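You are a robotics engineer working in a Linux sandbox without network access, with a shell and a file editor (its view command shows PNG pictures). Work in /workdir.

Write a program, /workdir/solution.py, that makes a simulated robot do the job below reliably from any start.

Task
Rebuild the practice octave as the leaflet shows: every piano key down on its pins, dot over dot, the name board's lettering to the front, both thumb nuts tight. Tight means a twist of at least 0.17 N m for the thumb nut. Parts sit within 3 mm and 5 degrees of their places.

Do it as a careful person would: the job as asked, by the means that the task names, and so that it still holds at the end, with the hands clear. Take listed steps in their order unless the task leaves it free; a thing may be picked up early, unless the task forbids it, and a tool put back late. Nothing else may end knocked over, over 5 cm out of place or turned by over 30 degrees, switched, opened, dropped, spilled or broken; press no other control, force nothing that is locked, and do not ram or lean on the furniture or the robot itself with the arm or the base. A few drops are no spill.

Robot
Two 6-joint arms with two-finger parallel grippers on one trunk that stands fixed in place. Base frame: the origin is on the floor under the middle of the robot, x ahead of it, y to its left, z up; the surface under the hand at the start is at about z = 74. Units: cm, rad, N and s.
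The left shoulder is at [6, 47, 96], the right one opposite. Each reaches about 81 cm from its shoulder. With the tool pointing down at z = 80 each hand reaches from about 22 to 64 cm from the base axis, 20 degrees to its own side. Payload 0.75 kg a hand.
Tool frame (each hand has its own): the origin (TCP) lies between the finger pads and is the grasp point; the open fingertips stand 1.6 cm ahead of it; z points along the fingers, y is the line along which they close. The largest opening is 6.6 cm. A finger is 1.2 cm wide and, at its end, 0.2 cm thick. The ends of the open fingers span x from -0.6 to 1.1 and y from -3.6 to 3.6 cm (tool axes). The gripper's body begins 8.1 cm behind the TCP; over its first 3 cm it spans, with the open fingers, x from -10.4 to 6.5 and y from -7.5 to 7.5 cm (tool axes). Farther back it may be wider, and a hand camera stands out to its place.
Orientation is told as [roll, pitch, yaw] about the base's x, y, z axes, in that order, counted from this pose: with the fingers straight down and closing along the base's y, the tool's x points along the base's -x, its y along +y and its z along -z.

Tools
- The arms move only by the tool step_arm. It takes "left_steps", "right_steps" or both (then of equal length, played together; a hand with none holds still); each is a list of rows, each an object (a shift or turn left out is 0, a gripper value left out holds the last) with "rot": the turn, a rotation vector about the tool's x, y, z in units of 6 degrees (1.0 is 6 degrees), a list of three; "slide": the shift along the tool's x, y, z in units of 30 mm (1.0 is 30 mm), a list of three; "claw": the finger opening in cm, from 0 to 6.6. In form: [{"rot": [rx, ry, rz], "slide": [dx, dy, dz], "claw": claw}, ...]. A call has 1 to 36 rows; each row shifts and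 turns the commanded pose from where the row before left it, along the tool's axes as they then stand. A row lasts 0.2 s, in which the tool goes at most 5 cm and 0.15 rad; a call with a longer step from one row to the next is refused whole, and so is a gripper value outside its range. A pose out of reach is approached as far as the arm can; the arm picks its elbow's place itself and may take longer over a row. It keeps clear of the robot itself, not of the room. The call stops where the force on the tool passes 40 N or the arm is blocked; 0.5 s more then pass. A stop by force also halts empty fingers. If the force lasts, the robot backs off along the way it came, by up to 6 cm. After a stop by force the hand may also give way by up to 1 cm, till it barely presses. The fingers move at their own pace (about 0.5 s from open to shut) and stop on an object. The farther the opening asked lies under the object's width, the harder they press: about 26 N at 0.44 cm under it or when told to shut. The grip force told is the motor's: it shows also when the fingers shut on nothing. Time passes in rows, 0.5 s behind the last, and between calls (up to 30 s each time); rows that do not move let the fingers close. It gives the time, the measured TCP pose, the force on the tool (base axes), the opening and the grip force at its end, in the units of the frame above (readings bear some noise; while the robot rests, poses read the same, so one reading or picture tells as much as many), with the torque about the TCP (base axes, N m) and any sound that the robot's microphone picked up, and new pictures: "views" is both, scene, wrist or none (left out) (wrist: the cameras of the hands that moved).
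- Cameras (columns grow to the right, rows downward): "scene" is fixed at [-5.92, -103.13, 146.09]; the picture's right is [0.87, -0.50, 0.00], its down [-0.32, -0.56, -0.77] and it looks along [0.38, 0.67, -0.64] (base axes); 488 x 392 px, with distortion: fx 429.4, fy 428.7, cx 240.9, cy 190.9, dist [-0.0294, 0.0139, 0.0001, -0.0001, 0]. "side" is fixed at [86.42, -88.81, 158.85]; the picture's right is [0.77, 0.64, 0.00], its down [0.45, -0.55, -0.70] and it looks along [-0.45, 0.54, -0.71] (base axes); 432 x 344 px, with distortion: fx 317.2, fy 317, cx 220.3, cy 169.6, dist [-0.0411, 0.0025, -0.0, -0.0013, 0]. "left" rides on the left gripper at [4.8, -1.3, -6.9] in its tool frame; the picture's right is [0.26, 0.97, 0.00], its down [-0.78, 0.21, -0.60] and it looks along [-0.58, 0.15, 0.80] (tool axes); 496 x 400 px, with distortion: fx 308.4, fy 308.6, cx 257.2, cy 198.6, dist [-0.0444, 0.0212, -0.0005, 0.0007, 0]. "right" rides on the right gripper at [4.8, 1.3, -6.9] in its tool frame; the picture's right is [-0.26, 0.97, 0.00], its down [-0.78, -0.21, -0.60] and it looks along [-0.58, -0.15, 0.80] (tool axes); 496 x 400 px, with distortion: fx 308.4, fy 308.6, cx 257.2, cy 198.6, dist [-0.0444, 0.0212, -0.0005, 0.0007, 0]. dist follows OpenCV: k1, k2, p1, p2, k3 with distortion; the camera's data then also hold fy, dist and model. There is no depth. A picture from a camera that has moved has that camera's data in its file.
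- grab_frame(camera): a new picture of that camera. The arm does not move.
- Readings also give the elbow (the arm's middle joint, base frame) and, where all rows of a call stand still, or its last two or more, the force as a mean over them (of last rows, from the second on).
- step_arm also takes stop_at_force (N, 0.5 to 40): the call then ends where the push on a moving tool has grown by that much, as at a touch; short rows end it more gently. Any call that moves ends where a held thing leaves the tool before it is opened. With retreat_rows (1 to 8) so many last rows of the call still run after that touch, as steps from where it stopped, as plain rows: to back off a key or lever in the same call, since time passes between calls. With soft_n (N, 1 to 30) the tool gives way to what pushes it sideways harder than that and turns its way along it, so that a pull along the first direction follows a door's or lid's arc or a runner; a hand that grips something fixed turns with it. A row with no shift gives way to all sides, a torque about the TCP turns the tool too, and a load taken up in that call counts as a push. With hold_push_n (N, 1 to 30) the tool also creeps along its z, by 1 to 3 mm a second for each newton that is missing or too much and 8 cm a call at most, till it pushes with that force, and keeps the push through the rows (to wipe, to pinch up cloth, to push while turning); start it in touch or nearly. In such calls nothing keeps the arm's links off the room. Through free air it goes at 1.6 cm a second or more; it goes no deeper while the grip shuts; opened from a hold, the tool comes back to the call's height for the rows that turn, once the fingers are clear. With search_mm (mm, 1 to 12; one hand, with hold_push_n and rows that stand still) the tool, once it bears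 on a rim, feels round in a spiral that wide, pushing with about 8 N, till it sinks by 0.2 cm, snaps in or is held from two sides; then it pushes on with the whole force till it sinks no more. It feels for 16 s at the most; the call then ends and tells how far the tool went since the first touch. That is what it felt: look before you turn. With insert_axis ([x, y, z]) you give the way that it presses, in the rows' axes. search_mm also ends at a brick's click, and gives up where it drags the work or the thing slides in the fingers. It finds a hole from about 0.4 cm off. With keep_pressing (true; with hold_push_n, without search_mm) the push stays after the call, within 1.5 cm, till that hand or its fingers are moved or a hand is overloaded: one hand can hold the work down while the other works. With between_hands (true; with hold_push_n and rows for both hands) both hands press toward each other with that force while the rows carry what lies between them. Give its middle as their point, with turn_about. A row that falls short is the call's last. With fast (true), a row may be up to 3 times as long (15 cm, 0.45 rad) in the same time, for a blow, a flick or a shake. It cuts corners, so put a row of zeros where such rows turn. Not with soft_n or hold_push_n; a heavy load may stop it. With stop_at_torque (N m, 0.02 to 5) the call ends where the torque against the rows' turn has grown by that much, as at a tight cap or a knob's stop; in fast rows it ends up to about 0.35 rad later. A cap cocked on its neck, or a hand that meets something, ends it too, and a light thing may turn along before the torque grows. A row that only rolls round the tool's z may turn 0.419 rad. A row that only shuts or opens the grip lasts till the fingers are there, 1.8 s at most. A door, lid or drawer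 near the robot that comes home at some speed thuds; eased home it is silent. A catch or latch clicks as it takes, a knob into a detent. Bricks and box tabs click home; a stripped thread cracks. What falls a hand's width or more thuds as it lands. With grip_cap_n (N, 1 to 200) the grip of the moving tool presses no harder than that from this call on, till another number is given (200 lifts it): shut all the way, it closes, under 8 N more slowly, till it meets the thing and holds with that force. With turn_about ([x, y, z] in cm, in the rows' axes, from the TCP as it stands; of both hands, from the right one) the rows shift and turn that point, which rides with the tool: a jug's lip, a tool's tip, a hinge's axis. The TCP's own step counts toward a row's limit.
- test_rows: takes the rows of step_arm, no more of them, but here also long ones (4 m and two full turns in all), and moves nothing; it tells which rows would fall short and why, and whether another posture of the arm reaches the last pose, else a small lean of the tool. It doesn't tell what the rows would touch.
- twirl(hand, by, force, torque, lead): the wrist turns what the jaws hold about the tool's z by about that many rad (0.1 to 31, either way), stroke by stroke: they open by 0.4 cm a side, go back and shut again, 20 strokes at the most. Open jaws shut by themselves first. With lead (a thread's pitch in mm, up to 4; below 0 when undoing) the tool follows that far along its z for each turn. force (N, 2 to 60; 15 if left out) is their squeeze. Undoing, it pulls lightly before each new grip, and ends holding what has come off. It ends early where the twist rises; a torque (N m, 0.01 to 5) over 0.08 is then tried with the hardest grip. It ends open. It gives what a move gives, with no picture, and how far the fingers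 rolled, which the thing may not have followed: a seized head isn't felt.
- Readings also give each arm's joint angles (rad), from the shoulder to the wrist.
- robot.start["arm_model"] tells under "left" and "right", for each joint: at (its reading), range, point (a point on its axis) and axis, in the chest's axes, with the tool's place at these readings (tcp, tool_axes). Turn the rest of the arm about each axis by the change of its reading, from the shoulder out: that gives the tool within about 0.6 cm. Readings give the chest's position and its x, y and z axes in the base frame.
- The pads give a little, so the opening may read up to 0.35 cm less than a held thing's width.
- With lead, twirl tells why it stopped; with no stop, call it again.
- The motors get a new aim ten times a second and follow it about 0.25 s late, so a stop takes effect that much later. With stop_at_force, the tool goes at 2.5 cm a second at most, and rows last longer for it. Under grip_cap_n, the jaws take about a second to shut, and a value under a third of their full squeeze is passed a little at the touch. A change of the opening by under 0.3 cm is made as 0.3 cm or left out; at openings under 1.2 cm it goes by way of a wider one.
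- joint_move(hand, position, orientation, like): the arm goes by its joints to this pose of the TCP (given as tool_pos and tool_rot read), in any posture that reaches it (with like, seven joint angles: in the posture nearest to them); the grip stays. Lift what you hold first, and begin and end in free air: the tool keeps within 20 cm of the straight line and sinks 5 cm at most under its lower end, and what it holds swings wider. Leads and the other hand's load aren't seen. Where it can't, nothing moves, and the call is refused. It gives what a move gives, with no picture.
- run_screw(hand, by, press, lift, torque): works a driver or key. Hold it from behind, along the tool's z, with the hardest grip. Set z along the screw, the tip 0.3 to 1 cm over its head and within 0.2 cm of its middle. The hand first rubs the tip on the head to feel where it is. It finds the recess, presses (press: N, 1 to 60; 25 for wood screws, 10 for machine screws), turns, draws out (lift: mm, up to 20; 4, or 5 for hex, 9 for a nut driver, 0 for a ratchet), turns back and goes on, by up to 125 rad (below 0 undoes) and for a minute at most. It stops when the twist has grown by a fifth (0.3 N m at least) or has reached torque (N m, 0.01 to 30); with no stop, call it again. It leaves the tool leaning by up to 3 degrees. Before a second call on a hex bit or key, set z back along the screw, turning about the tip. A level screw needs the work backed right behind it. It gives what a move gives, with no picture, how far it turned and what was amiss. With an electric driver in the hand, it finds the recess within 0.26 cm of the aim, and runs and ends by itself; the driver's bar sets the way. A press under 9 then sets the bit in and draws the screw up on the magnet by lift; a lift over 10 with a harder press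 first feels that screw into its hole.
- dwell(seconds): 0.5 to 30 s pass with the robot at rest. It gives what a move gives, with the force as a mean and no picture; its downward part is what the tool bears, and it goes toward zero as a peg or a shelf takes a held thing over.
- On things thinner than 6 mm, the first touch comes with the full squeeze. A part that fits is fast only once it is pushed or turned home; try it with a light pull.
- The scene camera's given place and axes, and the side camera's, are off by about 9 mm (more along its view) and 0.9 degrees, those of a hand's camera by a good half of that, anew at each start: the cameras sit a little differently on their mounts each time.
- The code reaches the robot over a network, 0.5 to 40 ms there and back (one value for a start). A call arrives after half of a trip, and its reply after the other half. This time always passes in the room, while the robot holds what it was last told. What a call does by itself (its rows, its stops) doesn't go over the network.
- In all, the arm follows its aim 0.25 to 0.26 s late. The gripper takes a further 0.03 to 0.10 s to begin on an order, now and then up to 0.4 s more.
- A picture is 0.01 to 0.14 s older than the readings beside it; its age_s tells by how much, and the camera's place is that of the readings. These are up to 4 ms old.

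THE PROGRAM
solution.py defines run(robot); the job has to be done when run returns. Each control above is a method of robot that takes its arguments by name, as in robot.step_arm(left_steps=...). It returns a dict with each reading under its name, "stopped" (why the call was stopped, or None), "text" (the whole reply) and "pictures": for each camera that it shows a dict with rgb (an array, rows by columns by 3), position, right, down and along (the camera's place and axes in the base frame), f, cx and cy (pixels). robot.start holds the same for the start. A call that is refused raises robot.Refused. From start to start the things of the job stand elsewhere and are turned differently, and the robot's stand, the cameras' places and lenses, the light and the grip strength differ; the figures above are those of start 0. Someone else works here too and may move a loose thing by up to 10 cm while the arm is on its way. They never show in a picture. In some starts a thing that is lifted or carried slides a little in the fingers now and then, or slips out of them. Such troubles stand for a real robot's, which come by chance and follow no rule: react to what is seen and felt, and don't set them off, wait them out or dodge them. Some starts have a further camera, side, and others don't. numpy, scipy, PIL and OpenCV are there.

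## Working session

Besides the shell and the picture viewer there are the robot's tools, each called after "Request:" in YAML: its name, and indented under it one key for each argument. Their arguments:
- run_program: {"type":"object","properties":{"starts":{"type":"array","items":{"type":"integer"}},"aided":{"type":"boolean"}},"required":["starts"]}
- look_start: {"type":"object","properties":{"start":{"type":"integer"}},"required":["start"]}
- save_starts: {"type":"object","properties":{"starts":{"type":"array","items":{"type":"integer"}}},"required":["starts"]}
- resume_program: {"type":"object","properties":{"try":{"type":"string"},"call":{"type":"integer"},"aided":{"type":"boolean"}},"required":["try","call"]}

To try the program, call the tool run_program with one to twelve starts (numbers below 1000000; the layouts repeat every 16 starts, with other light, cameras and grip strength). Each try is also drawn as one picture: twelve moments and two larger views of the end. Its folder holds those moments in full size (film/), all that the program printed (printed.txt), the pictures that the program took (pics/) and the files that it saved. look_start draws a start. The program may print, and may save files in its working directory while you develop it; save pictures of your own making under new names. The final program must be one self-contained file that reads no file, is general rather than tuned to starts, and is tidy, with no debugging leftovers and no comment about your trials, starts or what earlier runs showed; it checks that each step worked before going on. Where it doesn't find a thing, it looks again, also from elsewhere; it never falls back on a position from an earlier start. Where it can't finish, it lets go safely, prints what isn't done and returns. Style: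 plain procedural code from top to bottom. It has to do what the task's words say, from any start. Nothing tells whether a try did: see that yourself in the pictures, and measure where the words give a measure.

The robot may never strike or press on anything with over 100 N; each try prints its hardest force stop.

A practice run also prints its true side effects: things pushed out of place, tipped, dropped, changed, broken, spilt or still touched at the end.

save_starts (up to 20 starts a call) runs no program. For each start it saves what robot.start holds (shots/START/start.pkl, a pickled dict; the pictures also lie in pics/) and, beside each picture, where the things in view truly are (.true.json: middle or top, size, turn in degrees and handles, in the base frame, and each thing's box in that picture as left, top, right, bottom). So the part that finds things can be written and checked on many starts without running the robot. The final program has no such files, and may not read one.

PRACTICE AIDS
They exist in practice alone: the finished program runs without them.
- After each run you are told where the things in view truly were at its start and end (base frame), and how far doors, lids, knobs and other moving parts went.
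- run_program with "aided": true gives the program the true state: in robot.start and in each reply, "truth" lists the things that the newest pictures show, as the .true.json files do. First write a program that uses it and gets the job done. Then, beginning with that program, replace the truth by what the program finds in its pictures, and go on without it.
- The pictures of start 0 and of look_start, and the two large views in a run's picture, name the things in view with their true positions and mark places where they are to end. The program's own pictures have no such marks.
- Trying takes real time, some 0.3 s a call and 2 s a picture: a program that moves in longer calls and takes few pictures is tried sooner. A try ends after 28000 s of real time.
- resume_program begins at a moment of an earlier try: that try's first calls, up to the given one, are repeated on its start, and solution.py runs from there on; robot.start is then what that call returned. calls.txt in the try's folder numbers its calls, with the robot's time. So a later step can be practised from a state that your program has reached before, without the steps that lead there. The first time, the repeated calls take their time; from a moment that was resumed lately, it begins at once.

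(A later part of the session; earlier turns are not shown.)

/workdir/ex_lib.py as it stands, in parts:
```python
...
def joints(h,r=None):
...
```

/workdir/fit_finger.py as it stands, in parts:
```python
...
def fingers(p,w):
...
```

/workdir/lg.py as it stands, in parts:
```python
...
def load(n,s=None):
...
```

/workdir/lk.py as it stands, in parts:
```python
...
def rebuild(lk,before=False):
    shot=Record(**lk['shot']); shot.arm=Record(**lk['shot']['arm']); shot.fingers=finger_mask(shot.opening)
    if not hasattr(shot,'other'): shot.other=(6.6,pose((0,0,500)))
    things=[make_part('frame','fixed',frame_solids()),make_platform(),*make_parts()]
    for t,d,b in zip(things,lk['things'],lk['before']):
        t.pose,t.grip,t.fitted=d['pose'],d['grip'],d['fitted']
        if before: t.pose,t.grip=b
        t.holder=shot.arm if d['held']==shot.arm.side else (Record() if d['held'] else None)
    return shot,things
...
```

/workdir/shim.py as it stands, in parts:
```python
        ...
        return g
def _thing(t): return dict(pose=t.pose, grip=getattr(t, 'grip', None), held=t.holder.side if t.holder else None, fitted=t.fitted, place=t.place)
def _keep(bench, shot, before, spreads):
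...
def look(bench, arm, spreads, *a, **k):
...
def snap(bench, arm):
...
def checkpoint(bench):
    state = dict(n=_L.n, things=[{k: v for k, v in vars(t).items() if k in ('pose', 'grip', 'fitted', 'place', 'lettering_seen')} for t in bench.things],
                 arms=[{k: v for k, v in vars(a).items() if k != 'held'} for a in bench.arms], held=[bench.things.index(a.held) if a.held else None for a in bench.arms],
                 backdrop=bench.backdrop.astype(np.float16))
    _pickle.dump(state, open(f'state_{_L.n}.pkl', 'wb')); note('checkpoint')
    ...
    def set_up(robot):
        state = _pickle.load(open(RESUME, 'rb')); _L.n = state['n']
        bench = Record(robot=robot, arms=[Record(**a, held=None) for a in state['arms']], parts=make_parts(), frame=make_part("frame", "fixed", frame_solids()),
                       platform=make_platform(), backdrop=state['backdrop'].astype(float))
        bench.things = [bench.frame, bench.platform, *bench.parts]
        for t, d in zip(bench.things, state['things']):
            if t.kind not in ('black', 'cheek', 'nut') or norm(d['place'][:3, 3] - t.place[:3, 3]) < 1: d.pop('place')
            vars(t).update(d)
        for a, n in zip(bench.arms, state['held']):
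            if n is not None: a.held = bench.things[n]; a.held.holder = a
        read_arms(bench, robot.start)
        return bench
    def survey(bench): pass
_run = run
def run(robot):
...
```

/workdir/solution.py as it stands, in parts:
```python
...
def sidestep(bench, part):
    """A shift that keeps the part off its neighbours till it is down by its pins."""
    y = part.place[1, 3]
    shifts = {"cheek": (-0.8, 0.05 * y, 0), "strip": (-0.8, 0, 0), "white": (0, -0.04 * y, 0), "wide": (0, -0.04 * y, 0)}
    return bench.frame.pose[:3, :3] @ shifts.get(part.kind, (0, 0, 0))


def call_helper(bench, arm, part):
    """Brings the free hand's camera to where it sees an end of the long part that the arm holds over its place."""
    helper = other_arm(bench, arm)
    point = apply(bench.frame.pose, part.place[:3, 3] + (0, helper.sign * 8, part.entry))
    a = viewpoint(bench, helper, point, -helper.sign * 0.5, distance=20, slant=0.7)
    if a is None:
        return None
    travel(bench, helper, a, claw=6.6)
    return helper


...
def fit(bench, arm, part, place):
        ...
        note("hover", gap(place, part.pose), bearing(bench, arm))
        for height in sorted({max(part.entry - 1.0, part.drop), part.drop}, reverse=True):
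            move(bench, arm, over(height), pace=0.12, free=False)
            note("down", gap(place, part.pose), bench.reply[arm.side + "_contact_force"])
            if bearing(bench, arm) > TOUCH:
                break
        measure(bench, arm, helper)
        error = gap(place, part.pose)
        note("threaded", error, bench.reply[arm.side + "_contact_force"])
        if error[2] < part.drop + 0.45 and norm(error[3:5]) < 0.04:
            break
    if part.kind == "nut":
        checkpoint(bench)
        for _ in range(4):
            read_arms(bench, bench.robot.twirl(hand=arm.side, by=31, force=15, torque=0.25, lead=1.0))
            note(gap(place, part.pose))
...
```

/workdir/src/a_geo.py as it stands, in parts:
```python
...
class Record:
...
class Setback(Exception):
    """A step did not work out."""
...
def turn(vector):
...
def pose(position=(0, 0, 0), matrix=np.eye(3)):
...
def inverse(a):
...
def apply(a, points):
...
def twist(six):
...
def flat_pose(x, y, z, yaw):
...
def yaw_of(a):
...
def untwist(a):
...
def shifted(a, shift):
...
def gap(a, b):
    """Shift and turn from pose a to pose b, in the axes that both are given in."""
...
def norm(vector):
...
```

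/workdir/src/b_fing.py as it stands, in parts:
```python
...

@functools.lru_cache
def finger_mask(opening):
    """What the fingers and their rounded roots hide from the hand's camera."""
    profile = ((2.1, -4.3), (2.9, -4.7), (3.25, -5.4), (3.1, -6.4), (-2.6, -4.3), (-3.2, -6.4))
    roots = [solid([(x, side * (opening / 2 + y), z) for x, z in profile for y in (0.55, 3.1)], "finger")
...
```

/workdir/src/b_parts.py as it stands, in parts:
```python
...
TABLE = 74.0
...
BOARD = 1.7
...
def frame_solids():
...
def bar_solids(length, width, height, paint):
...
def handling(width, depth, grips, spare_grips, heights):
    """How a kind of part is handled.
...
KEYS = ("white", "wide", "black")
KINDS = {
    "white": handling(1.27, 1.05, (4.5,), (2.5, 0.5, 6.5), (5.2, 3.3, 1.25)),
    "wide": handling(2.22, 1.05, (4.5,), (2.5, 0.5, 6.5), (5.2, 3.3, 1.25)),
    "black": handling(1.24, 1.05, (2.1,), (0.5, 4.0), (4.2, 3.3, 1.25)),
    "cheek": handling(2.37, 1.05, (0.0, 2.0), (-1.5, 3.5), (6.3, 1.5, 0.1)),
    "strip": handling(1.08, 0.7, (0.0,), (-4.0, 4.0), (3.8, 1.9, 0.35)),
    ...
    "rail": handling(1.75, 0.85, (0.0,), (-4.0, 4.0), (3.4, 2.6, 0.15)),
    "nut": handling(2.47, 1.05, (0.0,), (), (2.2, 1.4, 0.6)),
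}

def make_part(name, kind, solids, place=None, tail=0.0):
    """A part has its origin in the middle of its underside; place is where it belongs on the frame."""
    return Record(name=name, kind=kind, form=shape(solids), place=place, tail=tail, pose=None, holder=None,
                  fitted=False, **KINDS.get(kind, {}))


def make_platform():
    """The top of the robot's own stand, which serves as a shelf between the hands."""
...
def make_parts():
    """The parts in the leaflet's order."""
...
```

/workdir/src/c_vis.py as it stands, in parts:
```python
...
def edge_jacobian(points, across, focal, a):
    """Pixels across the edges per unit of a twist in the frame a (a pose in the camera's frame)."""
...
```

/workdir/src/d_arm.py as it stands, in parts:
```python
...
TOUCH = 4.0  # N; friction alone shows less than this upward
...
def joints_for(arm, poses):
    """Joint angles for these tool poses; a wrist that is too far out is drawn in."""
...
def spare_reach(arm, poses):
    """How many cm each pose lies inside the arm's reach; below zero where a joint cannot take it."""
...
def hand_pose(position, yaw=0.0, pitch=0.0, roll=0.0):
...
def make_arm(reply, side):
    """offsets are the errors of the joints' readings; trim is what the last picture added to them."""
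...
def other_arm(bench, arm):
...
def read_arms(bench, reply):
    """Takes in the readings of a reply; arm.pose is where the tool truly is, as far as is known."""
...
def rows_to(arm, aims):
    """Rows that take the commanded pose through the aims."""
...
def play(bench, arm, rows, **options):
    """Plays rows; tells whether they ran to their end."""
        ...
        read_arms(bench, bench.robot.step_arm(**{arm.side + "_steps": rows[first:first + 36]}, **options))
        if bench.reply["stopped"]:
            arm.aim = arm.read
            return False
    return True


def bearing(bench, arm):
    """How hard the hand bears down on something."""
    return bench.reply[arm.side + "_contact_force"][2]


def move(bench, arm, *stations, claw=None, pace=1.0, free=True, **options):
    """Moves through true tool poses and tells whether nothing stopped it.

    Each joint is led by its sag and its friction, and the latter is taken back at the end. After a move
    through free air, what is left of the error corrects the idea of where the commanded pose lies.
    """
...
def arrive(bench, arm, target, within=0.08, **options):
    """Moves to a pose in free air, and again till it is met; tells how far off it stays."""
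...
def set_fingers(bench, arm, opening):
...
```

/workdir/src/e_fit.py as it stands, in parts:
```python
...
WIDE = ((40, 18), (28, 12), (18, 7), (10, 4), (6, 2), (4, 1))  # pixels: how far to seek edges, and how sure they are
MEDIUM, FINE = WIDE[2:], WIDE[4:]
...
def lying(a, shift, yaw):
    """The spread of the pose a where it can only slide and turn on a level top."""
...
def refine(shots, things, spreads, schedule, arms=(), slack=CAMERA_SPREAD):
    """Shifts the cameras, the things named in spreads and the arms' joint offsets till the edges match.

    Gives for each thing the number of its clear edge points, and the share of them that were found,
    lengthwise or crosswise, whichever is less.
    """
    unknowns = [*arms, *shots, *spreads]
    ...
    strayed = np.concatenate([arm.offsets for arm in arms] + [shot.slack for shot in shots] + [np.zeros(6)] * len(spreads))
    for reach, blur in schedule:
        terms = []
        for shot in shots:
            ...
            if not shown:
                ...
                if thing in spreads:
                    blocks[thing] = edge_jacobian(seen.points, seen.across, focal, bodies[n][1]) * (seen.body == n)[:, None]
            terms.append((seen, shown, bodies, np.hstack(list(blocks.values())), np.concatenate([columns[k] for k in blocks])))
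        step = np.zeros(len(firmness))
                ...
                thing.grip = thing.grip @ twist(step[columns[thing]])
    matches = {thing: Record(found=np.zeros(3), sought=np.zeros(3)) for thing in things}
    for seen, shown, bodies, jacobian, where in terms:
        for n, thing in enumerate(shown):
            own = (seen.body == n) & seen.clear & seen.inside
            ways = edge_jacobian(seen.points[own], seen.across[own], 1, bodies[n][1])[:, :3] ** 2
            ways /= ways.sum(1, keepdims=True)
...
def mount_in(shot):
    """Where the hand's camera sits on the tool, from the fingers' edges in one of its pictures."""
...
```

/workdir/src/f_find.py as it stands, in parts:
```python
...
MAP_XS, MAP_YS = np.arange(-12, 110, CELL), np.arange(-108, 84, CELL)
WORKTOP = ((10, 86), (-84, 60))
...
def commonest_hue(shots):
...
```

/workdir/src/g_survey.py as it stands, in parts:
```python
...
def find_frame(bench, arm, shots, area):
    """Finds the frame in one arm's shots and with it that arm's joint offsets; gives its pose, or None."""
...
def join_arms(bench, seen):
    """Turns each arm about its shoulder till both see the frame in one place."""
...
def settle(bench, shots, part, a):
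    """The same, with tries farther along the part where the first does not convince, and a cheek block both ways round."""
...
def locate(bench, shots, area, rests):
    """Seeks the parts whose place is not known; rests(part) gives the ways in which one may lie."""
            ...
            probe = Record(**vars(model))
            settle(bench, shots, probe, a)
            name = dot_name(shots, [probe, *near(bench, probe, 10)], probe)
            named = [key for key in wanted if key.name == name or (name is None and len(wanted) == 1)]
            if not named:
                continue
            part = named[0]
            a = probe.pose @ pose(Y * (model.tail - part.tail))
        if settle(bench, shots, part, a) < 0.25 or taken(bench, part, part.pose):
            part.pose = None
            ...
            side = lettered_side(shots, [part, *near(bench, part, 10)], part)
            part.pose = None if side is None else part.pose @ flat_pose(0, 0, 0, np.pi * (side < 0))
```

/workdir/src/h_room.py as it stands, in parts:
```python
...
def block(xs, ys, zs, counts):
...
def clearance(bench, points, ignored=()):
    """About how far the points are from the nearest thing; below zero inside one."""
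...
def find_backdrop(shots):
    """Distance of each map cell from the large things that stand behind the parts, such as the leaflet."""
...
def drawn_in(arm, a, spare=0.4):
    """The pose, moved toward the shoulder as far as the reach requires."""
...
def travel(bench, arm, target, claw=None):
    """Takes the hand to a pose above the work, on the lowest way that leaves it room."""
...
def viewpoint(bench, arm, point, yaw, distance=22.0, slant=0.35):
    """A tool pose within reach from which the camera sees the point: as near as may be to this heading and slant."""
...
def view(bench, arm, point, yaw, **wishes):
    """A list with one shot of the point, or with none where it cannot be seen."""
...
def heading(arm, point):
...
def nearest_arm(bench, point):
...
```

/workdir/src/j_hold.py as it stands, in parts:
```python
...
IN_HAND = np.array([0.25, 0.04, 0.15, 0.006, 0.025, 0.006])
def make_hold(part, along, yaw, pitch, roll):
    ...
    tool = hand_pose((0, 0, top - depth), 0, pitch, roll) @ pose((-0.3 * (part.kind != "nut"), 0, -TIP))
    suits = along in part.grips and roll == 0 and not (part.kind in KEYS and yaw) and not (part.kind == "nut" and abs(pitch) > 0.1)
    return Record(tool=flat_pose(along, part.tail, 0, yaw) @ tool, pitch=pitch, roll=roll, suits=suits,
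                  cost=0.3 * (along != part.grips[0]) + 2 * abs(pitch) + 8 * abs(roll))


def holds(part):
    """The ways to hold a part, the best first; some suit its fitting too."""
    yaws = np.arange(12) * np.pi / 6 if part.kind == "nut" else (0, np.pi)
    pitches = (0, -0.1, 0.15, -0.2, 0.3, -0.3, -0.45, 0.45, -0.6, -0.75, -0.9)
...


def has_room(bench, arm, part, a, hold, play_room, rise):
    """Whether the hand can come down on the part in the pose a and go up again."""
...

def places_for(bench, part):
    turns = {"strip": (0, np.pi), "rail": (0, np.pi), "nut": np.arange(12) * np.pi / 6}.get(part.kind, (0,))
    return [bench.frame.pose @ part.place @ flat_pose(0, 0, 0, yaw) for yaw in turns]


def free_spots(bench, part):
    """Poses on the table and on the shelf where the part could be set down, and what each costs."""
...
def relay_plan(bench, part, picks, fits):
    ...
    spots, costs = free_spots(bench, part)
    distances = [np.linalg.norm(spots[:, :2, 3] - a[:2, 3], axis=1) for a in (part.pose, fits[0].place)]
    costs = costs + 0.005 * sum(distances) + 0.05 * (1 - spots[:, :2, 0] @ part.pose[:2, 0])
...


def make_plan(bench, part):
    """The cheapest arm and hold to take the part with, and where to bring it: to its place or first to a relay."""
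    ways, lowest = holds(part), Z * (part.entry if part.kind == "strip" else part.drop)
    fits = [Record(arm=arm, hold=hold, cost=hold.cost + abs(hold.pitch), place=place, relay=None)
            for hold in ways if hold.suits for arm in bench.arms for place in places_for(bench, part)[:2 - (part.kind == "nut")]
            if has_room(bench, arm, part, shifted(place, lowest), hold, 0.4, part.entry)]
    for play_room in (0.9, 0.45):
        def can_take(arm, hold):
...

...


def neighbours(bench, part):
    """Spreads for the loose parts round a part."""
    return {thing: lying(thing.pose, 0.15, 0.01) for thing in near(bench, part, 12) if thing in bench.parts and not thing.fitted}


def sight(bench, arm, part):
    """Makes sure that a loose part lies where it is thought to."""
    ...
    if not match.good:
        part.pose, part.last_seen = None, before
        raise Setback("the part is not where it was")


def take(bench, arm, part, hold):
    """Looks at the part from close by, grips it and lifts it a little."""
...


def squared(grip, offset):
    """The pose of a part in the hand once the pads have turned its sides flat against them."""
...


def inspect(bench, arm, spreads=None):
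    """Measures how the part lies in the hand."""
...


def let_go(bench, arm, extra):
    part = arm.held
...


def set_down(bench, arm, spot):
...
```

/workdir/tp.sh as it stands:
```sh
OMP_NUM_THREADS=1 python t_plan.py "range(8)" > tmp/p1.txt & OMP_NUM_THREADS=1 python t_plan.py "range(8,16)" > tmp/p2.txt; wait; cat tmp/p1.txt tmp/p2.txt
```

```bash
cd /workdir
python - <<'EOF'
def sub(path, old, new, count=1):
    s=open(path).read(); assert old in s, (path, old); open(path,'w').write(s.replace(old,new,count))

# parts
sub('src/b_parts.py','''pose=None, holder=None,
                  fitted=False, **KINDS.get(kind, {}))''','''pose=None, last_seen=None,
                  holder=None, base=None, **KINDS.get(kind, {}))


def lose(part):
    part.pose, part.last_seen = None, part.pose''')
sub('src/b_parts.py','''    """A part has its origin in the middle of its underside; place is where it belongs on the frame."""''',
'''    """A part has its origin in the middle of its underside; place is where it belongs on the frame, its base once fitted."""''')
sub('src/b_parts.py','''    "nut": handling(2.47, 1.05, (0.0,), (), (2.2, 1.4, 0.6)),
''','''    "nut": handling(2.47, 1.05, (0.0,), (), (2.2, 1.4, 0.55)),
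    "handle": handling(2.3, 0.75, (0.0,), (-2.5, 2.5), (0, 0, 0)),
''')

# slips
sub('src/d_arm.py','''        if bench.reply["stopped"]:
            arm.aim = arm.read
            return False
    return True
''','''        if bench.reply["stopped"]:
            arm.aim = arm.read
        check_grips(bench)
        if bench.reply["stopped"]:
            return False
    return True


def check_grips(bench):
    for arm in bench.arms:
        part = arm.held
        if part and arm.opening < 0.45 * part.width:
            arm.held = part.holder = None
            lose(part)
            raise Setback(f"the {part.name} slipped out of the hand")
''')

# fitted parts ride on the frame
sub('src/e_fit.py','''                    blocks[thing] = edge_jacobian(seen.points, seen.across, focal, bodies[n][1]) * (seen.body == n)[:, None]
''','''                    moved = np.array([leaders[other] is thing for other in shown])[seen.body, None]
                    blocks[thing] = edge_jacobian(seen.points, seen.across, focal, bodies[n][1]) * moved
''')
sub('src/e_fit.py','''    for reach, blur in schedule:
        terms = []''','''    leaders = {thing: thing.base if thing.base in things and thing not in spreads else thing for thing in things}
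    for reach, blur in schedule:
        terms = []''')
sub('src/e_fit.py','''    matches = {thing: Record(found''','''        for thing, leader in leaders.items():
            if leader is not thing:
                thing.pose = leader.pose @ thing.place
    matches = {thing: Record(found''')
sub('src/e_fit.py','''            own = (seen.body == n) & seen.clear & seen.inside
''','''            own = np.array([thing in (other, leaders[other]) for other in shown])[seen.body] & seen.clear & seen.inside
''')
sub('src/e_fit.py','''    lengthwise or crosswise, whichever is less.
''','''    lengthwise or crosswise, whichever is less. Fitted parts go and count with the frame.
''')

# unnamed keys leave a hint
sub('src/g_survey.py','''            if not named:
                continue
''','''            if not named:
                for key in wanted:
                    key.last_seen = probe.pose if key.last_seen is None and name is None and share > 0.25 else key.last_seen
                continue
''')
sub('src/g_survey.py','''            settle(bench, shots, probe, a)
''','''            share = settle(bench, shots, probe, a)
''')
sub('src/g_survey.py','''            part.pose = None if side is None else part.pose @ flat_pose(0, 0, 0, np.pi * (side < 0))
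''','''            if side is None:
                lose(part)
            elif side < 0:
                part.pose = part.pose @ flat_pose(0, 0, 0, np.pi)
''')
sub('shim.py',"fitted=t.fitted, place=t.place)","fitted=t.base is not None, place=t.place)")
sub('shim.py',"things=[{k: v for k, v in vars(t).items() if k in ('pose', 'grip', 'fitted', 'place', 'lettering_seen')} for t in bench.things]",
 "things=[dict(fitted=t.base is not None, **{k: v for k, v in vars(t).items() if k not in ('form', 'holder', 'base', 'holds') and k not in KINDS['nut']}) for t in bench.things]")
sub('shim.py',"""            if t.kind not in ('black', 'cheek', 'nut') or norm(d['place'][:3, 3] - t.place[:3, 3]) < 1: d.pop('place')
            vars(t).update(d)""","""            d.pop('place'); t.base = bench.frame if d.pop('fitted') else None
            vars(t).update(d)""")
sub('shim.py',"    def survey(bench): pass","    def survey(bench): pass\n    def shift_frame(bench): pass")
sub('lk.py',"t.pose,t.grip,t.fitted=d['pose'],d['grip'],d['fitted']","t.pose,t.grip,t.base=d['pose'],d['grip'],things[0] if d['fitted'] else None")
EOF
cat > src/i_start.py <<'EOF'


# ---------------------------------------------------------------- getting to know the bench

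FIRST_VIEWS = {  # x, y, z, yaw and pitch of the tool
    "right": ((28, -60, 100, 0.26, 0.25), (48, -60, 99, 0.26, 0.15), (50, -42, 99, 0.26, 0.1), (28, -42, 100, 0.26, 0.25),
              (26, -26, 100, 0.26, 0.25), (46, -24, 98, 0.26, 0.05), (27, -9, 100, 0.26, 0.25)),
    "left": ((28, 37, 100, -0.26, 0.25), (49, 34, 99, -0.26, 0.15), (46, 14, 98, -0.26, 0.05), (28, 21, 100, -0.26, 0.25),
             (27, 5, 100, -0.26, 0.25)),
}


def set_up(robot):
    bench = Record(robot=robot, arms=[make_arm(robot.start, side) for side in ("right", "left")], parts=make_parts(),
                   frame=make_part("frame", "fixed", frame_solids()), platform=make_platform(),
                   backdrop=np.full((len(MAP_XS), len(MAP_YS)), 99.0))
    bench.things = [bench.frame, bench.platform, *bench.parts]
    read_arms(bench, robot.start)
    return bench


def sweep(bench, arm, aside=0.0):
    """Shots of the arm's half of the table."""
    make_way(bench, arm)
    shots = []
    for x, y, z, yaw, pitch in FIRST_VIEWS[arm.side]:
        travel(bench, arm, drawn_in(arm, hand_pose((x, y + aside, z), yaw - aside / 20, pitch)), claw=6.6)
        shots.append(snap(bench, arm))
    return shots


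def calibrate(bench):
    """Looks over the table with both hands, finds the frame and learns the errors of the joints and cameras."""
    shots, seen, area = [], [], ((14, 45), (-40, 12))
    for arm in bench.arms:
        own = sweep(bench, arm)
        arm.mount = twist(np.median([mount_in(shot) for shot in own], axis=0))
        arm.table_hue = commonest_hue(own)
        shots += own
        if not seen:
            bench.frame.pose = find_frame(bench, arm, own[-3:], area)
        frame = seen[0] if seen else bench.frame.pose
        if frame is None:
            raise Setback("the frame is not in sight")
        area, middle = [(value - 7, value + 7) for value in frame[:2, 3]], apply(frame, (12, 0, BOARD))
        close = own[-1:]
        for turned, slant in ((0, 0.5), (-1.0, 0.3), (1.2, 0.2)):
            close += view(bench, arm, middle, heading(arm, middle) + turned, distance=27, slant=slant)
        shots += close[1:]
        seen.append(find_frame(bench, arm, close, area))
        if seen[-1] is None:
            raise Setback("the frame is not in sight")
    join_arms(bench, seen)
    refine(shots, [bench.frame, bench.platform], {bench.frame: lying(bench.frame.pose, 10, 0.3)}, MEDIUM, bench.arms)
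    return shots


def upright(part):
    return [pose(Z * TABLE)]


def loose_parts(bench):
    return [part for part in bench.parts if part.pose is not None and part.base is None and part.holder is None]


def survey(bench):
    """Finds the frame and the parts; of parts that are alike, the leftmost is meant for the leftmost place."""
    shots = calibrate(bench)
    locate(bench, shots, WORKTOP, upright)
    spreads = {thing: lying(thing.pose, 1, 0.1) for thing in [bench.frame, *loose_parts(bench)]}
    refine(shots, bench.things, spreads, FINE, bench.arms)
    bench.backdrop = find_backdrop(shots)
    for part in bench.parts:
        if part.pose is None:
            seek(bench, part)
    for kind in ("black", "cheek", "nut"):
        alike = [part for part in bench.parts if part.kind == kind]
        for part, a in zip(alike, sorted((part.pose for part in alike), key=lambda a: -a[1, 3])):
            part.pose = a


def views_round(bench, a, length):
    """Shots of the place where a thing of this half length was in the pose a, and of what lies round it."""
    shots, middle = [], np.r_[a[:2, 3], TABLE + 1]
    arm = nearest_arm(bench, middle)
    for ahead, aside in ((0, 0), (-1, 0), (0, 1), (1, 0), (0, -1)):
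        shift = turn(Z * yaw_of(a)) @ (ahead * max(length, 7), aside * 8, 0)
        yaw = np.arctan2(shift[1], shift[0]) if ahead else heading(arm, middle)
        shots += view(bench, arm, middle + shift, yaw, distance=25, slant=0.45)
    return shots


def take_stock(bench, shots, area):
    """Forgets the loose parts that are no longer where they were, and seeks all that are missing."""
    matches = refine(shots, bench.things, {part: lying(part.pose, 0.3, 0.02) for part in loose_parts(bench)}, MEDIUM)
    for part in loose_parts(bench):
        if matches[part].count > 60 and not matches[part].good:
            note("absent", part.name, matches[part].overall, matches[part].share, matches[part].count)
            lose(part)
    locate(bench, shots, area, upright)


def seek(bench, part):
    """Looks for a part round where it was last seen, and then over the whole table."""
    if part.last_seen is not None:
        area = [(value - 20, value + 20) for value in part.last_seen[:2, 3]]
        take_stock(bench, views_round(bench, part.last_seen, part.form.high[0]), area)
    for aside in (5, -5):
        if part.pose is None:
            take_stock(bench, [shot for arm in bench.arms for shot in sweep(bench, arm, aside)], WORKTOP)
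    if part.pose is None:
        raise Setback(f"the {part.name} is not in sight")
    note("found", part.name, untwist(part.pose), None if part.last_seen is None else gap(part.last_seen, part.pose))
EOF
python - <<'EOF'
def sub(path, old, new, count=1):
    s=open(path).read(); assert old in s, (path, old); open(path,'w').write(s.replace(old,new,count))
p='src/j_hold.py'
sub(p,'''def holds(part):
    """The ways to hold a part, the best first; some suit its fitting too."""
''','''@functools.lru_cache
def holds(part):
    """The ways to hold a part, the best first; some suit its fitting too."""
''')
sub(p,'''    suits = along in part.grips and roll == 0 and not (part.kind in KEYS and yaw) and not (part.kind == "nut" and abs(pitch) > 0.1)
''','''    suits = along in part.grips and roll == 0 and not (part.kind in KEYS and yaw) and not (part.kind == "nut" and pitch)
''')
sub(p,'''def places_for(bench, part):
    turns = {"strip": (0, np.pi), "rail": (0, np.pi), "nut": np.arange(12) * np.pi / 6}.get(part.kind, (0,))
    return [bench.frame.pose @ part.place @ flat_pose(0, 0, 0, yaw) for yaw in turns]
''','''def fitting_ways(bench, part, play_room=0.4):
    """The arms and holds with which the part can be put in its place, the best first; place is on the frame."""
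    places = [part.place @ flat_pose(0, 0, 0, yaw) for yaw in (0, np.pi)[:1 + (part.kind in ("strip", "rail"))]]
    lowest = Z * (part.drop + 0.35 * (part.kind == "strip"))
    for hold, arm, place in itertools.product(holds(part), bench.arms, places):
        if hold.suits and has_room(bench, arm, part, shifted(bench.frame.pose @ place, lowest), hold, play_room, part.entry):
            yield Record(arm=arm, hold=hold, cost=hold.cost + abs(hold.pitch), place=place, relay=None)
''')
sub(p,'''for a in (part.pose, fits[0].place)]''','''for a in (part.pose, bench.frame.pose @ part.place)]''')
sub(p,'''    ways, lowest = holds(part), Z * (part.entry if part.kind == "strip" else part.drop)
    fits = [Record(arm=arm, hold=hold, cost=hold.cost + abs(hold.pitch), place=place, relay=None)
            for hold in ways if hold.suits for arm in bench.arms for place in places_for(bench, part)[:2 - (part.kind == "nut")]
            if has_room(bench, arm, part, shifted(place, lowest), hold, 0.4, part.entry)]
''','''    ways, fits = holds(part), list(fitting_ways(bench, part))
''')
sub(p,'''if thing in bench.parts and not thing.fitted}''','''if thing in loose_parts(bench)}''')
sub(p,'''        part.pose, part.last_seen = None, before
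        raise Setback("the part is not where it was")''','''        part.pose = before
        lose(part)
        raise Setback(f"the {part.name} is not where it was")''')
s=open(p).read()
a=s.index('def take(bench'); b=s.index('def squared')
s=s[:a]+'''def close_on(bench, arm, part, hold, opening):
    """Goes down on the part from just above it and shuts the fingers."""
    tool = part.pose @ hold.tool
    arrive(bench, arm, tool, 0.16, pace=0.3)
    set_fingers(bench, arm, 0)
    note("gripped", arm.opening, gap(tool, arm.pose))
    if not part.width - 0.45 < arm.opening < part.width + 0.3:
        set_fingers(bench, arm, opening)
        raise Setback(f"the grip missed the {part.name}")


def take(bench, arm, part, hold):
    """Looks at the part from close by, grips it and lifts it a little."""
    make_way(bench, arm)
    travel(bench, arm, drawn_in(arm, part.pose @ hold.tool @ pose(-Z * 7)), claw=6.6)
    sight(bench, arm, part)
    opening = part.width + next((extra for extra in (1.6, 1.2) if has_room(bench, arm, part, part.pose, hold, extra + 0.4, 0)), 0.8)
    arrive(bench, arm, drawn_in(arm, part.pose @ hold.tool @ pose(-Z * (part.depth + 0.9)), 0.1), 0.2, claw=opening)
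    sight(bench, arm, part)
    close_on(bench, arm, part, hold, opening)
    grip, planned = inverse(arm.pose) @ part.pose, inverse(hold.tool)
    arm.held, part.holder, part.grip = part, arm, squared(grip, planned[1, 3])
    move(bench, arm, shifted(arm.pose, Z * 1.5), drawn_in(arm, shifted(arm.pose, Z * 5)), pace=0.5)
    inspect(bench, arm)


'''+s[b:]
a=s.index('def inspect(bench'); b=s.index('def let_go')
s=s[:a]+'''def inspect(bench, arm):
    """Measures how the part lies in the hand."""
    part = arm.held
    before = part.grip
    matches = look(bench, arm, {part: IN_HAND})
    note("inspect", matches[part].overall, matches[part].share, matches[part].count, matches[bench.frame].overall, matches[bench.frame].count, untwist(inverse(before) @ part.grip), bench.shot.slack)
    if not matches[part].good:
        part.grip = before
        matches = look(bench, arm, {part: 4 * IN_HAND}, WIDE)
        note("SLID?", matches[part].overall, matches[part].share, matches[part].count, untwist(inverse(before) @ part.grip))
        if not matches[part].good:
            part.grip = before
    return matches


'''+s[b:]
s+='''

def put_aside(bench, arm):
    """Sets what the hand holds down on the nearest free spot."""
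    part, hold = arm.held, Record(tool=inverse(arm.held.grip))
    spots, costs = free_spots(bench, part)
    costs += 0.01 * np.linalg.norm(spots[:, :2, 3] - part.pose[:2, 3], axis=1) + 0.1 * (1 - spots[:, :2, 0] @ part.pose[:2, 0])
    spot = next((spot for spot in spots[np.argsort(costs)] if has_room(bench, arm, part, spot, hold, 1.2, 3)), None)
    if spot is None:
        raise Setback(f"there is no room for the {part.name}")
    set_down(bench, arm, spot)


def shift_frame(bench):
    """Draws the frame a little along the table where the hands could not get at all its places."""
    frame, home = bench.frame, bench.frame.pose
    handle = make_part("frame", "handle", bar_solids(8, 2.3, 1.03, "board"), flat_pose(24.4, 0, BOARD, np.pi / 2))
    outline = block((-1.4, 26.5), (-11.9, 11.9), (1, 1), (20, 16, 1))
    for shift in sorted((np.array([x, y, 0]) for x in np.arange(-3, 3.1, 0.5) for y in (0, -1.5, 1.5)), key=norm):
        frame.pose = shifted(home, 0.8 * shift)
        suits = all(next(fitting_ways(bench, part, 0.9), None) for part in reversed(bench.parts))
        suits = suits and clearance(bench, apply(shifted(home, shift), outline), [frame]) > 0.3
        frame.pose = home
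        if suits:
            break
    handle.pose = home @ handle.place
    ways = [(arm, hold) for hold in holds(handle) if hold.roll == 0 for arm in bench.arms]
    arm, hold = next(((arm, hold) for arm, hold in ways if has_room(bench, arm, handle, handle.pose, hold, 1.5, 3)
                      and spare_reach(arm, shifted(handle.pose, shift) @ hold.tool)[0] > 0.5), (None, None))
    note("frame shift", suits, shift, arm and arm.side, arm and hold.pitch)
    if not suits or not shift.any() or arm is None:
        return
    make_way(bench, arm)
    travel(bench, arm, drawn_in(arm, handle.pose @ hold.tool @ pose(-Z * 3)), claw=4.0)
    look(bench, arm, {})
    close_on(bench, arm, handle, hold, 4.0)
    gripped = arm.pose
    move(bench, arm, shifted(gripped, 1.1 * shift), pace=0.1, free=False)
    note("dragged", gap(gripped, arm.pose), bench.reply[arm.side + "_contact_force"])
    frame.pose = shifted(home, (arm.pose[:3, 3] - gripped[:3, 3]) * [1, 1, 0])
    set_fingers(bench, arm, 4.0)
    move(bench, arm, drawn_in(arm, arm.pose @ pose(-Z * 5)), pace=0.6)
    middle = apply(frame.pose, (12, 0, BOARD))
    shots = [shot for turned in (0, -0.8) for shot in view(bench, arm, middle, heading(arm, middle) + turned, distance=25)]
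    match = refine(shots, bench.things, {frame: lying(frame.pose, 1, 0.05)}, WIDE)[frame]
    note("frame", match.overall, gap(home, frame.pose))
'''
open(p,'w').write(s)
EOF
cat > src/k_fit.py <<'EOF'


# ---------------------------------------------------------------- fitting the parts

LENGTHWISE = np.array([0.5, 0.03, 0.1, 0.004, 0.02, 0.006])
ON_PINS = np.array([0.06, 0.06, 0.5, 0.02, 0.04, 0.005])
PROBES = ((0, 0), (0, 0), (0.1, 0), (-0.1, 0), (0, 0.12), (0, -0.12), (0.2, 0), (-0.2, 0))
THREAD_PITCH, STROKE, TIGHT = 0.1, 2.3, 0.32  # cm a turn; rad each way; N m as read, the wrist's friction included


def sidestep(bench, part):
    """A shift that keeps the part off its neighbours till it is down by its pins."""
    y = part.place[1, 3]
    shifts = {"cheek": (-0.8, 0.05 * y, 0), "strip": (-0.8, 0, 0), "white": (0, -0.04 * y, 0), "wide": (0, -0.04 * y, 0)}
    return bench.frame.pose[:3, :3] @ shifts.get(part.kind, (0, 0, 0))


def call_helper(bench, arm, part):
    """Brings the free hand's camera to where it sees an end of the long part that the arm holds over its place."""
    helper = other_arm(bench, arm)
    point = apply(bench.frame.pose, part.place[:3, 3] + (0, helper.sign * 8, part.entry))
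    a = viewpoint(bench, helper, point, -helper.sign * 0.5, distance=20, slant=0.7)
    if a is None:
        return None
    travel(bench, helper, a, claw=6.6)
    return helper


def measure(bench, arm, helper):
    inspect(bench, arm)
    if helper:
        part = arm.held
        before = part.pose
        matches = look(bench, helper, {part: LENGTHWISE})
        note("helper", matches[part].overall, matches[part].share, matches[part].count, matches[bench.frame].overall, matches[bench.frame].count, untwist(inverse(before) @ part.pose), bench.shot.slack)


def fit(bench, arm, part, place):
    """Threads the part that the arm holds onto its pins or into its slots, and lets it go."""
    def over(height, aside=0):
        return shifted(bench.frame.pose @ place, Z * height + aside) @ inverse(part.grip)

    aside = sidestep(bench, part)
    travel(bench, arm, drawn_in(arm, over(part.clear + 0.4, aside)))
    helper = call_helper(bench, arm, part) if part.kind in ("strip", "name", "rail") else None
    measure(bench, arm, helper)
    if part.clear > part.entry + 1:
        arrive(bench, arm, drawn_in(arm, over(part.clear, aside)), 0.25)
        arrive(bench, arm, drawn_in(arm, over(part.entry + 0.1, aside), 0.1), 0.25, pace=0.5)
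        inspect(bench, arm)
    for probe in PROBES:
        aside = np.r_[probe, 0]
        arrive(bench, arm, over(part.entry, aside), 0.12, pace=0.5)
        measure(bench, arm, helper)
        if max(np.abs(gap(over(part.entry, aside) @ part.grip, part.pose)) * [1, 1, 0.4, 12, 12, 12]) > 0.1:
            arrive(bench, arm, over(part.entry, aside), 0.1)
        note("hover", gap(bench.frame.pose @ place, part.pose), bearing(bench, arm))
        for height in sorted({max(part.entry - 1.0, part.drop), part.drop}, reverse=True):
            move(bench, arm, over(height, aside), pace=0.12, free=False)
            note("down", gap(bench.frame.pose @ place, part.pose), bench.reply[arm.side + "_contact_force"])
            if bearing(bench, arm) > TOUCH:
                break
        measure(bench, arm, helper)
        error = gap(bench.frame.pose @ place, part.pose)
        note("threaded", error, bench.reply[arm.side + "_contact_force"])
        if error[2] < part.drop + {"strip": 0.6, "nut": 0.25}.get(part.kind, 0.45) and norm(error[3:5]) < 0.04:
            break
        move(bench, arm, shifted(arm.pose, Z * (part.entry - error[2])), pace=0.3)
    else:
        raise Setback(f"the {part.name} does not go in")
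    if part.kind == "nut":
        tighten(bench, arm, part)
    let_go(bench, arm, 0.4)
    move(bench, arm, drawn_in(arm, shifted(arm.pose, Z * 6)), pace=0.5)


def wound(arm, a, angle):
    """The tool pose a, rolled till the wrist's last joint has this angle."""
    return a @ twist(np.r_[0, 0, 0, Z * (angle - joints_for(arm, a)[0, 5])])


def tighten(bench, arm, nut):
    """Runs the nut that the arm holds down its stud stroke by stroke, and then turns it tight."""
    def grip_at(height, angle):
        return wound(arm, shifted(bench.frame.pose @ nut.place, Z * height) @ tool, angle)

    tool, height = holds(nut)[0].tool, nut.drop - 0.1
    for stroke in range(16):
        lead = THREAD_PITCH * STROKE / np.pi
        ended = move(bench, arm, grip_at(height - lead, STROKE), pace=1.25, free=False, stop_at_torque=0.12)
        note("turned", arm.joints[5], bench.reply[arm.side + "_contact_force"], bench.reply[arm.side + "_moment"])
        if not ended and height < 0.2 and turn_tight(bench, arm):
            return
        let_go(bench, arm, 1.4)
        arrive(bench, arm, grip_at(height, -STROKE), 0.4, pace=1.25)
        nut.pose = shifted(bench.frame.pose @ nut.place, Z * (height - lead))
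        match = look(bench, arm, {nut: np.array([0.03, 0.03, 0.2, 0.01, 0.01, 1e-3])})[nut]
        height = gap(bench.frame.pose @ nut.place, nut.pose)[2]
        note("nut", gap(bench.frame.pose @ nut.place, nut.pose), match.overall, match.share, match.count)
        if not match.good or (stroke > 2 and height > 0.55):
            lose(nut)
            raise Setback("the thumb nut does not take its thread")
        arrive(bench, arm, grip_at(height, -STROKE), 0.1)
        set_fingers(bench, arm, 0)
        arm.held, nut.holder, nut.grip = nut, arm, inverse(arm.pose) @ nut.pose
    raise Setback("the thumb nut does not get tight")


def turn_tight(bench, arm):
    """Turns on in small steps; tells whether the twist got to where it should."""
    twists = [0.0]
    while min(twists[-2:]) < TIGHT and len(twists) < 14 and arm.joints[5] < 2.85:
        play(bench, arm, rows_to(arm, [arm.aim @ twist(np.r_[0, 0, 0, Z * 0.04])]) + [{}])
        twists.append(bench.reply[arm.side + "_moment"][2])
    note("tight", twists, arm.opening)
    return sorted(twists)[-2:][0] > TIGHT - 0.05


def seated(bench, arm, part):
    """Looks at the part from aslant and tells whether it sits in its place."""
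    frame, middle = bench.frame, part.place[:3, 3]
    part.pose, part.base = frame.pose @ part.place, frame
    point = apply(frame.pose, middle + Z * 1.5 - X * 7 * (part.kind in KEYS))
    shots = view(bench, arm, point, 0.0, distance=19, slant=0.7)
    refine(shots, bench.things, {frame: lying(frame.pose, 0.2, 0.01)}, MEDIUM)
    match = refine(shots, bench.things, {part: ON_PINS}, MEDIUM)[part]
    heights = apply(inverse(frame.pose @ part.place) @ part.pose, [X * part.form.low[0], X * part.form.high[0]])[:, 2]
    note("checked", match.overall, match.share, match.count, gap(frame.pose @ part.place, part.pose), heights, untwist(frame.pose), [s.slack for s in shots])
    part.pose = frame.pose @ part.place
    return True


def back_off(bench):
    """Lifts the hands off the work."""
    for arm in bench.arms:
        if arm.pose[2, 3] < 88:
            move(bench, arm, drawn_in(arm, shifted(arm.pose, Z * 5)), pace=0.5)


def install(bench, part):
    """Brings one part to its place, whatever happens to it on the way."""
    for attempt in range(10):
        checkpoint(bench)
        try:
            if attempt:
                back_off(bench)
            if part.holder:
                put_aside(bench, part.holder)
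            if part.pose is None:
                seek(bench, part)
            plan = make_plan(bench, part)
            if plan is None:
                raise Setback(f"the hands cannot get at the {part.name}")
            note("==", part.name, plan.arm.side, plan.cost, plan.hold.pitch, plan.hold.roll, plan.relay is not None)
            take(bench, plan.arm, part, plan.hold)
            if plan.relay is not None:
                set_down(bench, plan.arm, plan.relay)
                continue
            fit(bench, plan.arm, part, plan.place)
            if seated(bench, plan.arm, part):
                return
        except Setback as setback:
            note("SETBACK", setback)
            print(setback)
            if "sight" in str(setback) or "get at" in str(setback): raise
    raise Setback(f"the {part.name} could not be fitted")
EOF
cat > main.py <<'EOF'


def run(robot):
    bench = set_up(robot)
    survey(bench)
    note([a.offsets for a in bench.arms], bench.frame.pose[:2, 3])
    shift_frame(bench)
    try:
        for part in bench.parts:
            if part.base is None:
                install(bench, part)
    except Setback as setback:
        print("STOP", setback)
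    for a in bench.arms: make_way(bench, a)
    print(sum(p.base is not None for p in bench.parts))
EOF
cat > t_plan.py <<'EOF'
from dev import *
class Stop(Exception): pass
def make_way(*a): raise Stop
N=[]
def note(*a): N.append(a)
for st in eval(sys.argv[1]):
    s,bench,shots=pickle.load(open(f'tmp/loc{st}.pkl','rb')); t=time.time()
    bench.backdrop=find_backdrop(shots)
    for a in bench.arms: a.trim=np.eye(4)
    out=[]
    new=make_parts()
    for p,q in zip(bench.parts,new): q.pose=p.pose
    f=bench.frame.pose; bench.frame=make_part('frame','fixed',frame_solids()); bench.frame.pose=f; bench.platform=make_platform()
    bench.parts=new; bench.things=[bench.frame,bench.platform,*new]
    for kind in ("black", "cheek", "nut"):
        alike = [part for part in bench.parts if part.kind == kind]
        for part, a in zip(alike, sorted((part.pose for part in alike), key=lambda a: -a[1, 3])): part.pose = a
    try: shift_frame(bench)
    except Stop: bench.frame.pose=shifted(f,N[-1][2]); out.append(str(N[-1][1:]))
    if not N[-1][1]: out.append('NOSHIFT')
    for p in bench.parts:
        if p.pose is None: out.append(p.kind+':-'); continue
        if p.kind=='name' and p.pose[1,0]<0: p.pose=p.pose@flat_pose(0,0,0,np.pi)
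        pl=make_plan(bench,p)
        out.append(f'{p.kind[:2]}:'+(f'NONE{untwist(p.pose)[[0,1,5]].round(1)}' if pl is None else f"{pl.arm.side[0]}{'' if pl.relay is None else '^' if pl.relay[2,3]>80 else '*'}{pl.cost:.1f}"))
        p.pose=bench.frame.pose@p.place; p.base=bench.frame
    print(st,round(time.time()-t),' '.join(out))
EOF
bash tp.sh
```

```text
frame shift True [1.5 0.  0. ] right 0
frame shift True [0. 0. 0.] right 0Traceback (most recent call last):
  File "/workdir/t_plan.py", line 20, in <module>
    if not N[-1][1]: out.append('NOSHIFT')
           ~^^^^
IndexError: list index out of range
Traceback (most recent call last):
  File "/workdir/t_plan.py", line 18, in <module>
    try: shift_frame(bench)
         ~~~~~~~~~~~^^^^^^^
  File "/workdir/src/j_hold.py", line 217, in shift_frame
    make_way(bench, arm)
    ~~~~~~~~^^^^^^^^^^^^
  File "/workdir/src/h_room.py", line 122, in make_way
    travel(bench, other, rest)
    ~~~~~~^^^^^^^^^^^^^^^^^^^^
  File "/workdir/src/h_room.py", line 113, in travel
    if not move(bench, arm, *best[1], claw=claw):
           ~~~~^^^^^^^^^^^^^^^^^^^^^^^^^^^^^^^^^
  File "/workdir/src/d_arm.py", line 163, in move
    ended = play(bench, arm, rows, **options)
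  File "/workdir/src/d_arm.py", line 126, in play
    read_arms(bench, bench.robot.step_arm(**{arm.side + "_steps": rows[first:first + 36]}, **options))
                     ^^^^^^^^^^^
AttributeError: 'Record' object has no attribute 'robot'
```

```bash
cd /workdir; sed -i 's/^def make_way(\*a): raise Stop/import dev\ndef mw(*a): raise Stop\ndev.make_way=mw/; s/^def note(\*a): N.append(a)/dev.note=lambda *a: N.append(a)/' t_plan.py; bash tp.sh
```

```text
0 3 (np.True_, array([1.5, 0. , 0. ]), 'right', 0) wh:r0.0 wh:l*1.5 wh:r0.0 wh:r0.0 wh:l*1.6 wh:r0.0 wh:r0.0 wi:r0.0 bl:l*1.5 bl:l*1.5 bl:r0.0 bl:r*2.3 bl:r0.0 ch:r0.0 ch:r0.0 st:NONE[58.  -2.3  1.6] na:l*2.3 ra:r0.0 nu:r0.0 nu:r0.0
1 4 wh:r0.0 wh:l^1.6 wh:r0.0 wh:r^2.5 wh:l^1.7 wh:r0.0 wh:l*1.6 wi:r0.0 bl:l*1.7 bl:l*1.6 bl:r1.4 bl:r0.0 bl:r0.0 ch:NONE[67.2  6.2 -1.9] ch:r0.0 st:NONE[55.7 16.7 -1.6] na:l*1.5 ra:NONE[ 66.1 -16.   -1.4] nu:r0.0 nu:r0.0
2 3 wh:r0.0 wh:l^1.6 wh:r0.0 wh:r0.3 wh:l^1.7 wh:r0.0 wh:l*1.6 wi:r0.0 bl:l*1.7 bl:l*1.6 bl:r1.4 bl:r0.0 bl:r0.0 ch:l*2.9 ch:r*2.6 st:NONE[67.6 25.5  1.2] na:l*1.4 ra:r0.0 nu:r0.0 nu:r0.0
3 3 wh:r0.0 wh:l^1.7 wh:r0.0 wh:r0.9 wh:l^1.7 wh:r0.0 wh:l^1.6 wi:r0.0 bl:l^1.7 bl:l*1.6 bl:l*1.4 bl:r0.9 bl:r0.0 ch:r1.8 ch:r0.0 st:NONE[68.2 20.1  2. ] na:l*2.1 ra:r0.0 nu:r*1.8 nu:r0.0
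4 4 wh:r0.9 wh:l0.3 wh:r0.0 wh:l1.4 wh:l^1.7 wh:r0.0 wh:l^1.6 wi:r0.0 bl:l0.0 bl:l0.6 bl:l1.4 bl:r0.3 bl:r0.0 ch:l*2.9 ch:r1.4 st:NONE[58.5 21.9 -1.6] na:l*5.5 ra:r0.0 nu:r*2.7 nu:r0.0
5 4 (np.True_, array([-0.5,  0. ,  0. ]), 'right', 0) wh:r0.0 wh:l^1.6 wh:r0.0 wh:r0.9 wh:l^1.7 wh:r0.0 wh:l^1.7 wi:r0.0 bl:l^1.7 bl:l*1.6 bl:l*1.4 bl:r0.4 bl:r0.0 ch:r*5.5 ch:r1.4 st:NONE[55.6 17.3  1.6] na:l*5.1 ra:r0.0 nu:r*2.6 nu:r*1.5
6 3 wh:r0.0 wh:l^1.6 wh:r0.0 wh:r0.0 wh:l^1.7 wh:r0.0 wh:l^1.7 wi:r0.0 bl:l^1.7 bl:l^1.7 bl:r0.9 bl:r*2.5 bl:r0.0 ch:r*4.1 ch:r0.3 st:NONE[33.4 38.8 -0. ] na:l2.2 ra:r0.0 nu:r0.0 nu:r0.0
7 4 wh:r0.0 wh:l^1.6 wh:r0.0 wh:r0.3 wh:l^1.7 wh:r0.0 wh:l^1.6 wi:r0.0 bl:l^1.7 bl:l^1.7 bl:l*1.4 bl:r1.8 bl:r0.0 ch:r1.8 ch:r*2.9 st:NONE[54.6 17.4 -1.6] na:l*2.7 ra:r0.0 nu:r0.0 nu:r0.0
8 3 wh:r0.0 wh:l^1.6 wh:r0.0 wh:r0.3 wh:l*1.7 wh:r0.0 wh:l*1.6 wi:r0.0 bl:l*1.6 bl:l*1.5 bl:l*1.4 bl:r0.0 bl:r0.0 ch:r*4.9 ch:r0.3 st:NONE[54.9 15.   1.5] na:l*2.1 ra:r0.3 nu:r*1.6 nu:r0.0
9 4 wh:r0.0 wh:l^1.6 wh:r0.0 wh:r0.9 wh:l^1.7 wh:r0.0 wh:l^1.6 wi:r0.0 bl:l^1.7 bl:l^1.7 bl:r1.4 bl:r1.8 bl:r0.0 ch:r*2.9 ch:r0.3 st:NONE[56.3 19.3 -1.6] na:l*3.3 ra:r0.0 nu:r0.0 nu:r*2.2
10 3 wh:r0.0 wh:l^1.6 wh:r0.0 wh:r0.0 wh:l^1.7 wh:r0.0 wh:l^1.6 wi:r0.0 bl:l^1.8 bl:l^1.7 bl:r0.9 bl:r0.0 bl:r0.0 ch:l*2.9 ch:l*3.3 st:NONE[55.  17.3  1.5] na:l*2.1 ra:r0.0 nu:r0.0 nu:r*1.6
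11 3 wh:r0.0 wh:l^1.6 wh:r0.0 wh:r0.0 wh:l*1.5 wh:r0.0 wh:r1.4 wi:r0.0 bl:l*1.4 bl:l*1.4 bl:r0.3 bl:r0.0 bl:r0.0 ch:r2.1 ch:r0.0 st:NONE[41.5 33.9  0.1] na:l*1.6 ra:r0.4 nu:r*1.8 nu:r0.0
12 4 (np.True_, array([1.5, 0. , 0. ]), 'right', 0) wh:r0.6 white:- wh:r0.0 wh:l0.6 white:- wh:r0.0 wh:l^1.6 wi:r0.0 bl:l0.0 bl:l0.0 bl:l0.9 bl:r1.4 bl:r0.0 ch:l2.1 ch:r1.8 st:NONE[50.9 13.7  1.6] na:l0.3 ra:r0.0 nu:r^5.7 nu:r0.0
13 5 (np.True_, array([-3. ,  1.5,  0. ]), 'right', 0.3) wh:r1.4 wh:l0.3 wh:r0.3 wh:l^1.9 wh:l^1.7 wh:r0.0 wh:l^1.7 wi:r0.0 bl:l0.0 bl:l0.3 bl:l1.4 bl:r0.0 bl:r0.0 ch:l*5.3 ch:r2.2 st:NONE[60.  21.6 -1.6] na:l1.8 ra:NONE[ 74.7 -41.1  -1.6] nu:r^6.1 nu:r*1.5
14 4 wh:r0.0 wh:l^1.7 wh:r0.0 wh:r0.0 wh:l^1.7 wh:r0.0 wh:l^1.7 wi:r0.0 bl:l*1.6 bl:l*1.5 bl:l*1.4 bl:r0.6 bl:r0.0 ch:r2.1 ch:r*6.8 st:NONE[68.2 12.5  1.6] na:l*3.9 ra:r0.0 nu:r*1.6 nu:r0.0
15 4 (np.True_, array([2., 0., 0.]), 'right', 0) wh:r0.0 wh:l^1.6 wh:r0.0 wh:r0.0 wh:l^1.7 wh:r0.0 wh:l^1.6 wi:r0.0 bl:l^1.7 bl:l^1.6 bl:r0.9 bl:r0.0 bl:r0.0 ch:r0.0 ch:r0.0 st:NONE[56.5 10.7 -1.4] na:l1.8 ra:r0.0 nu:r0.0 nu:r0.0
```

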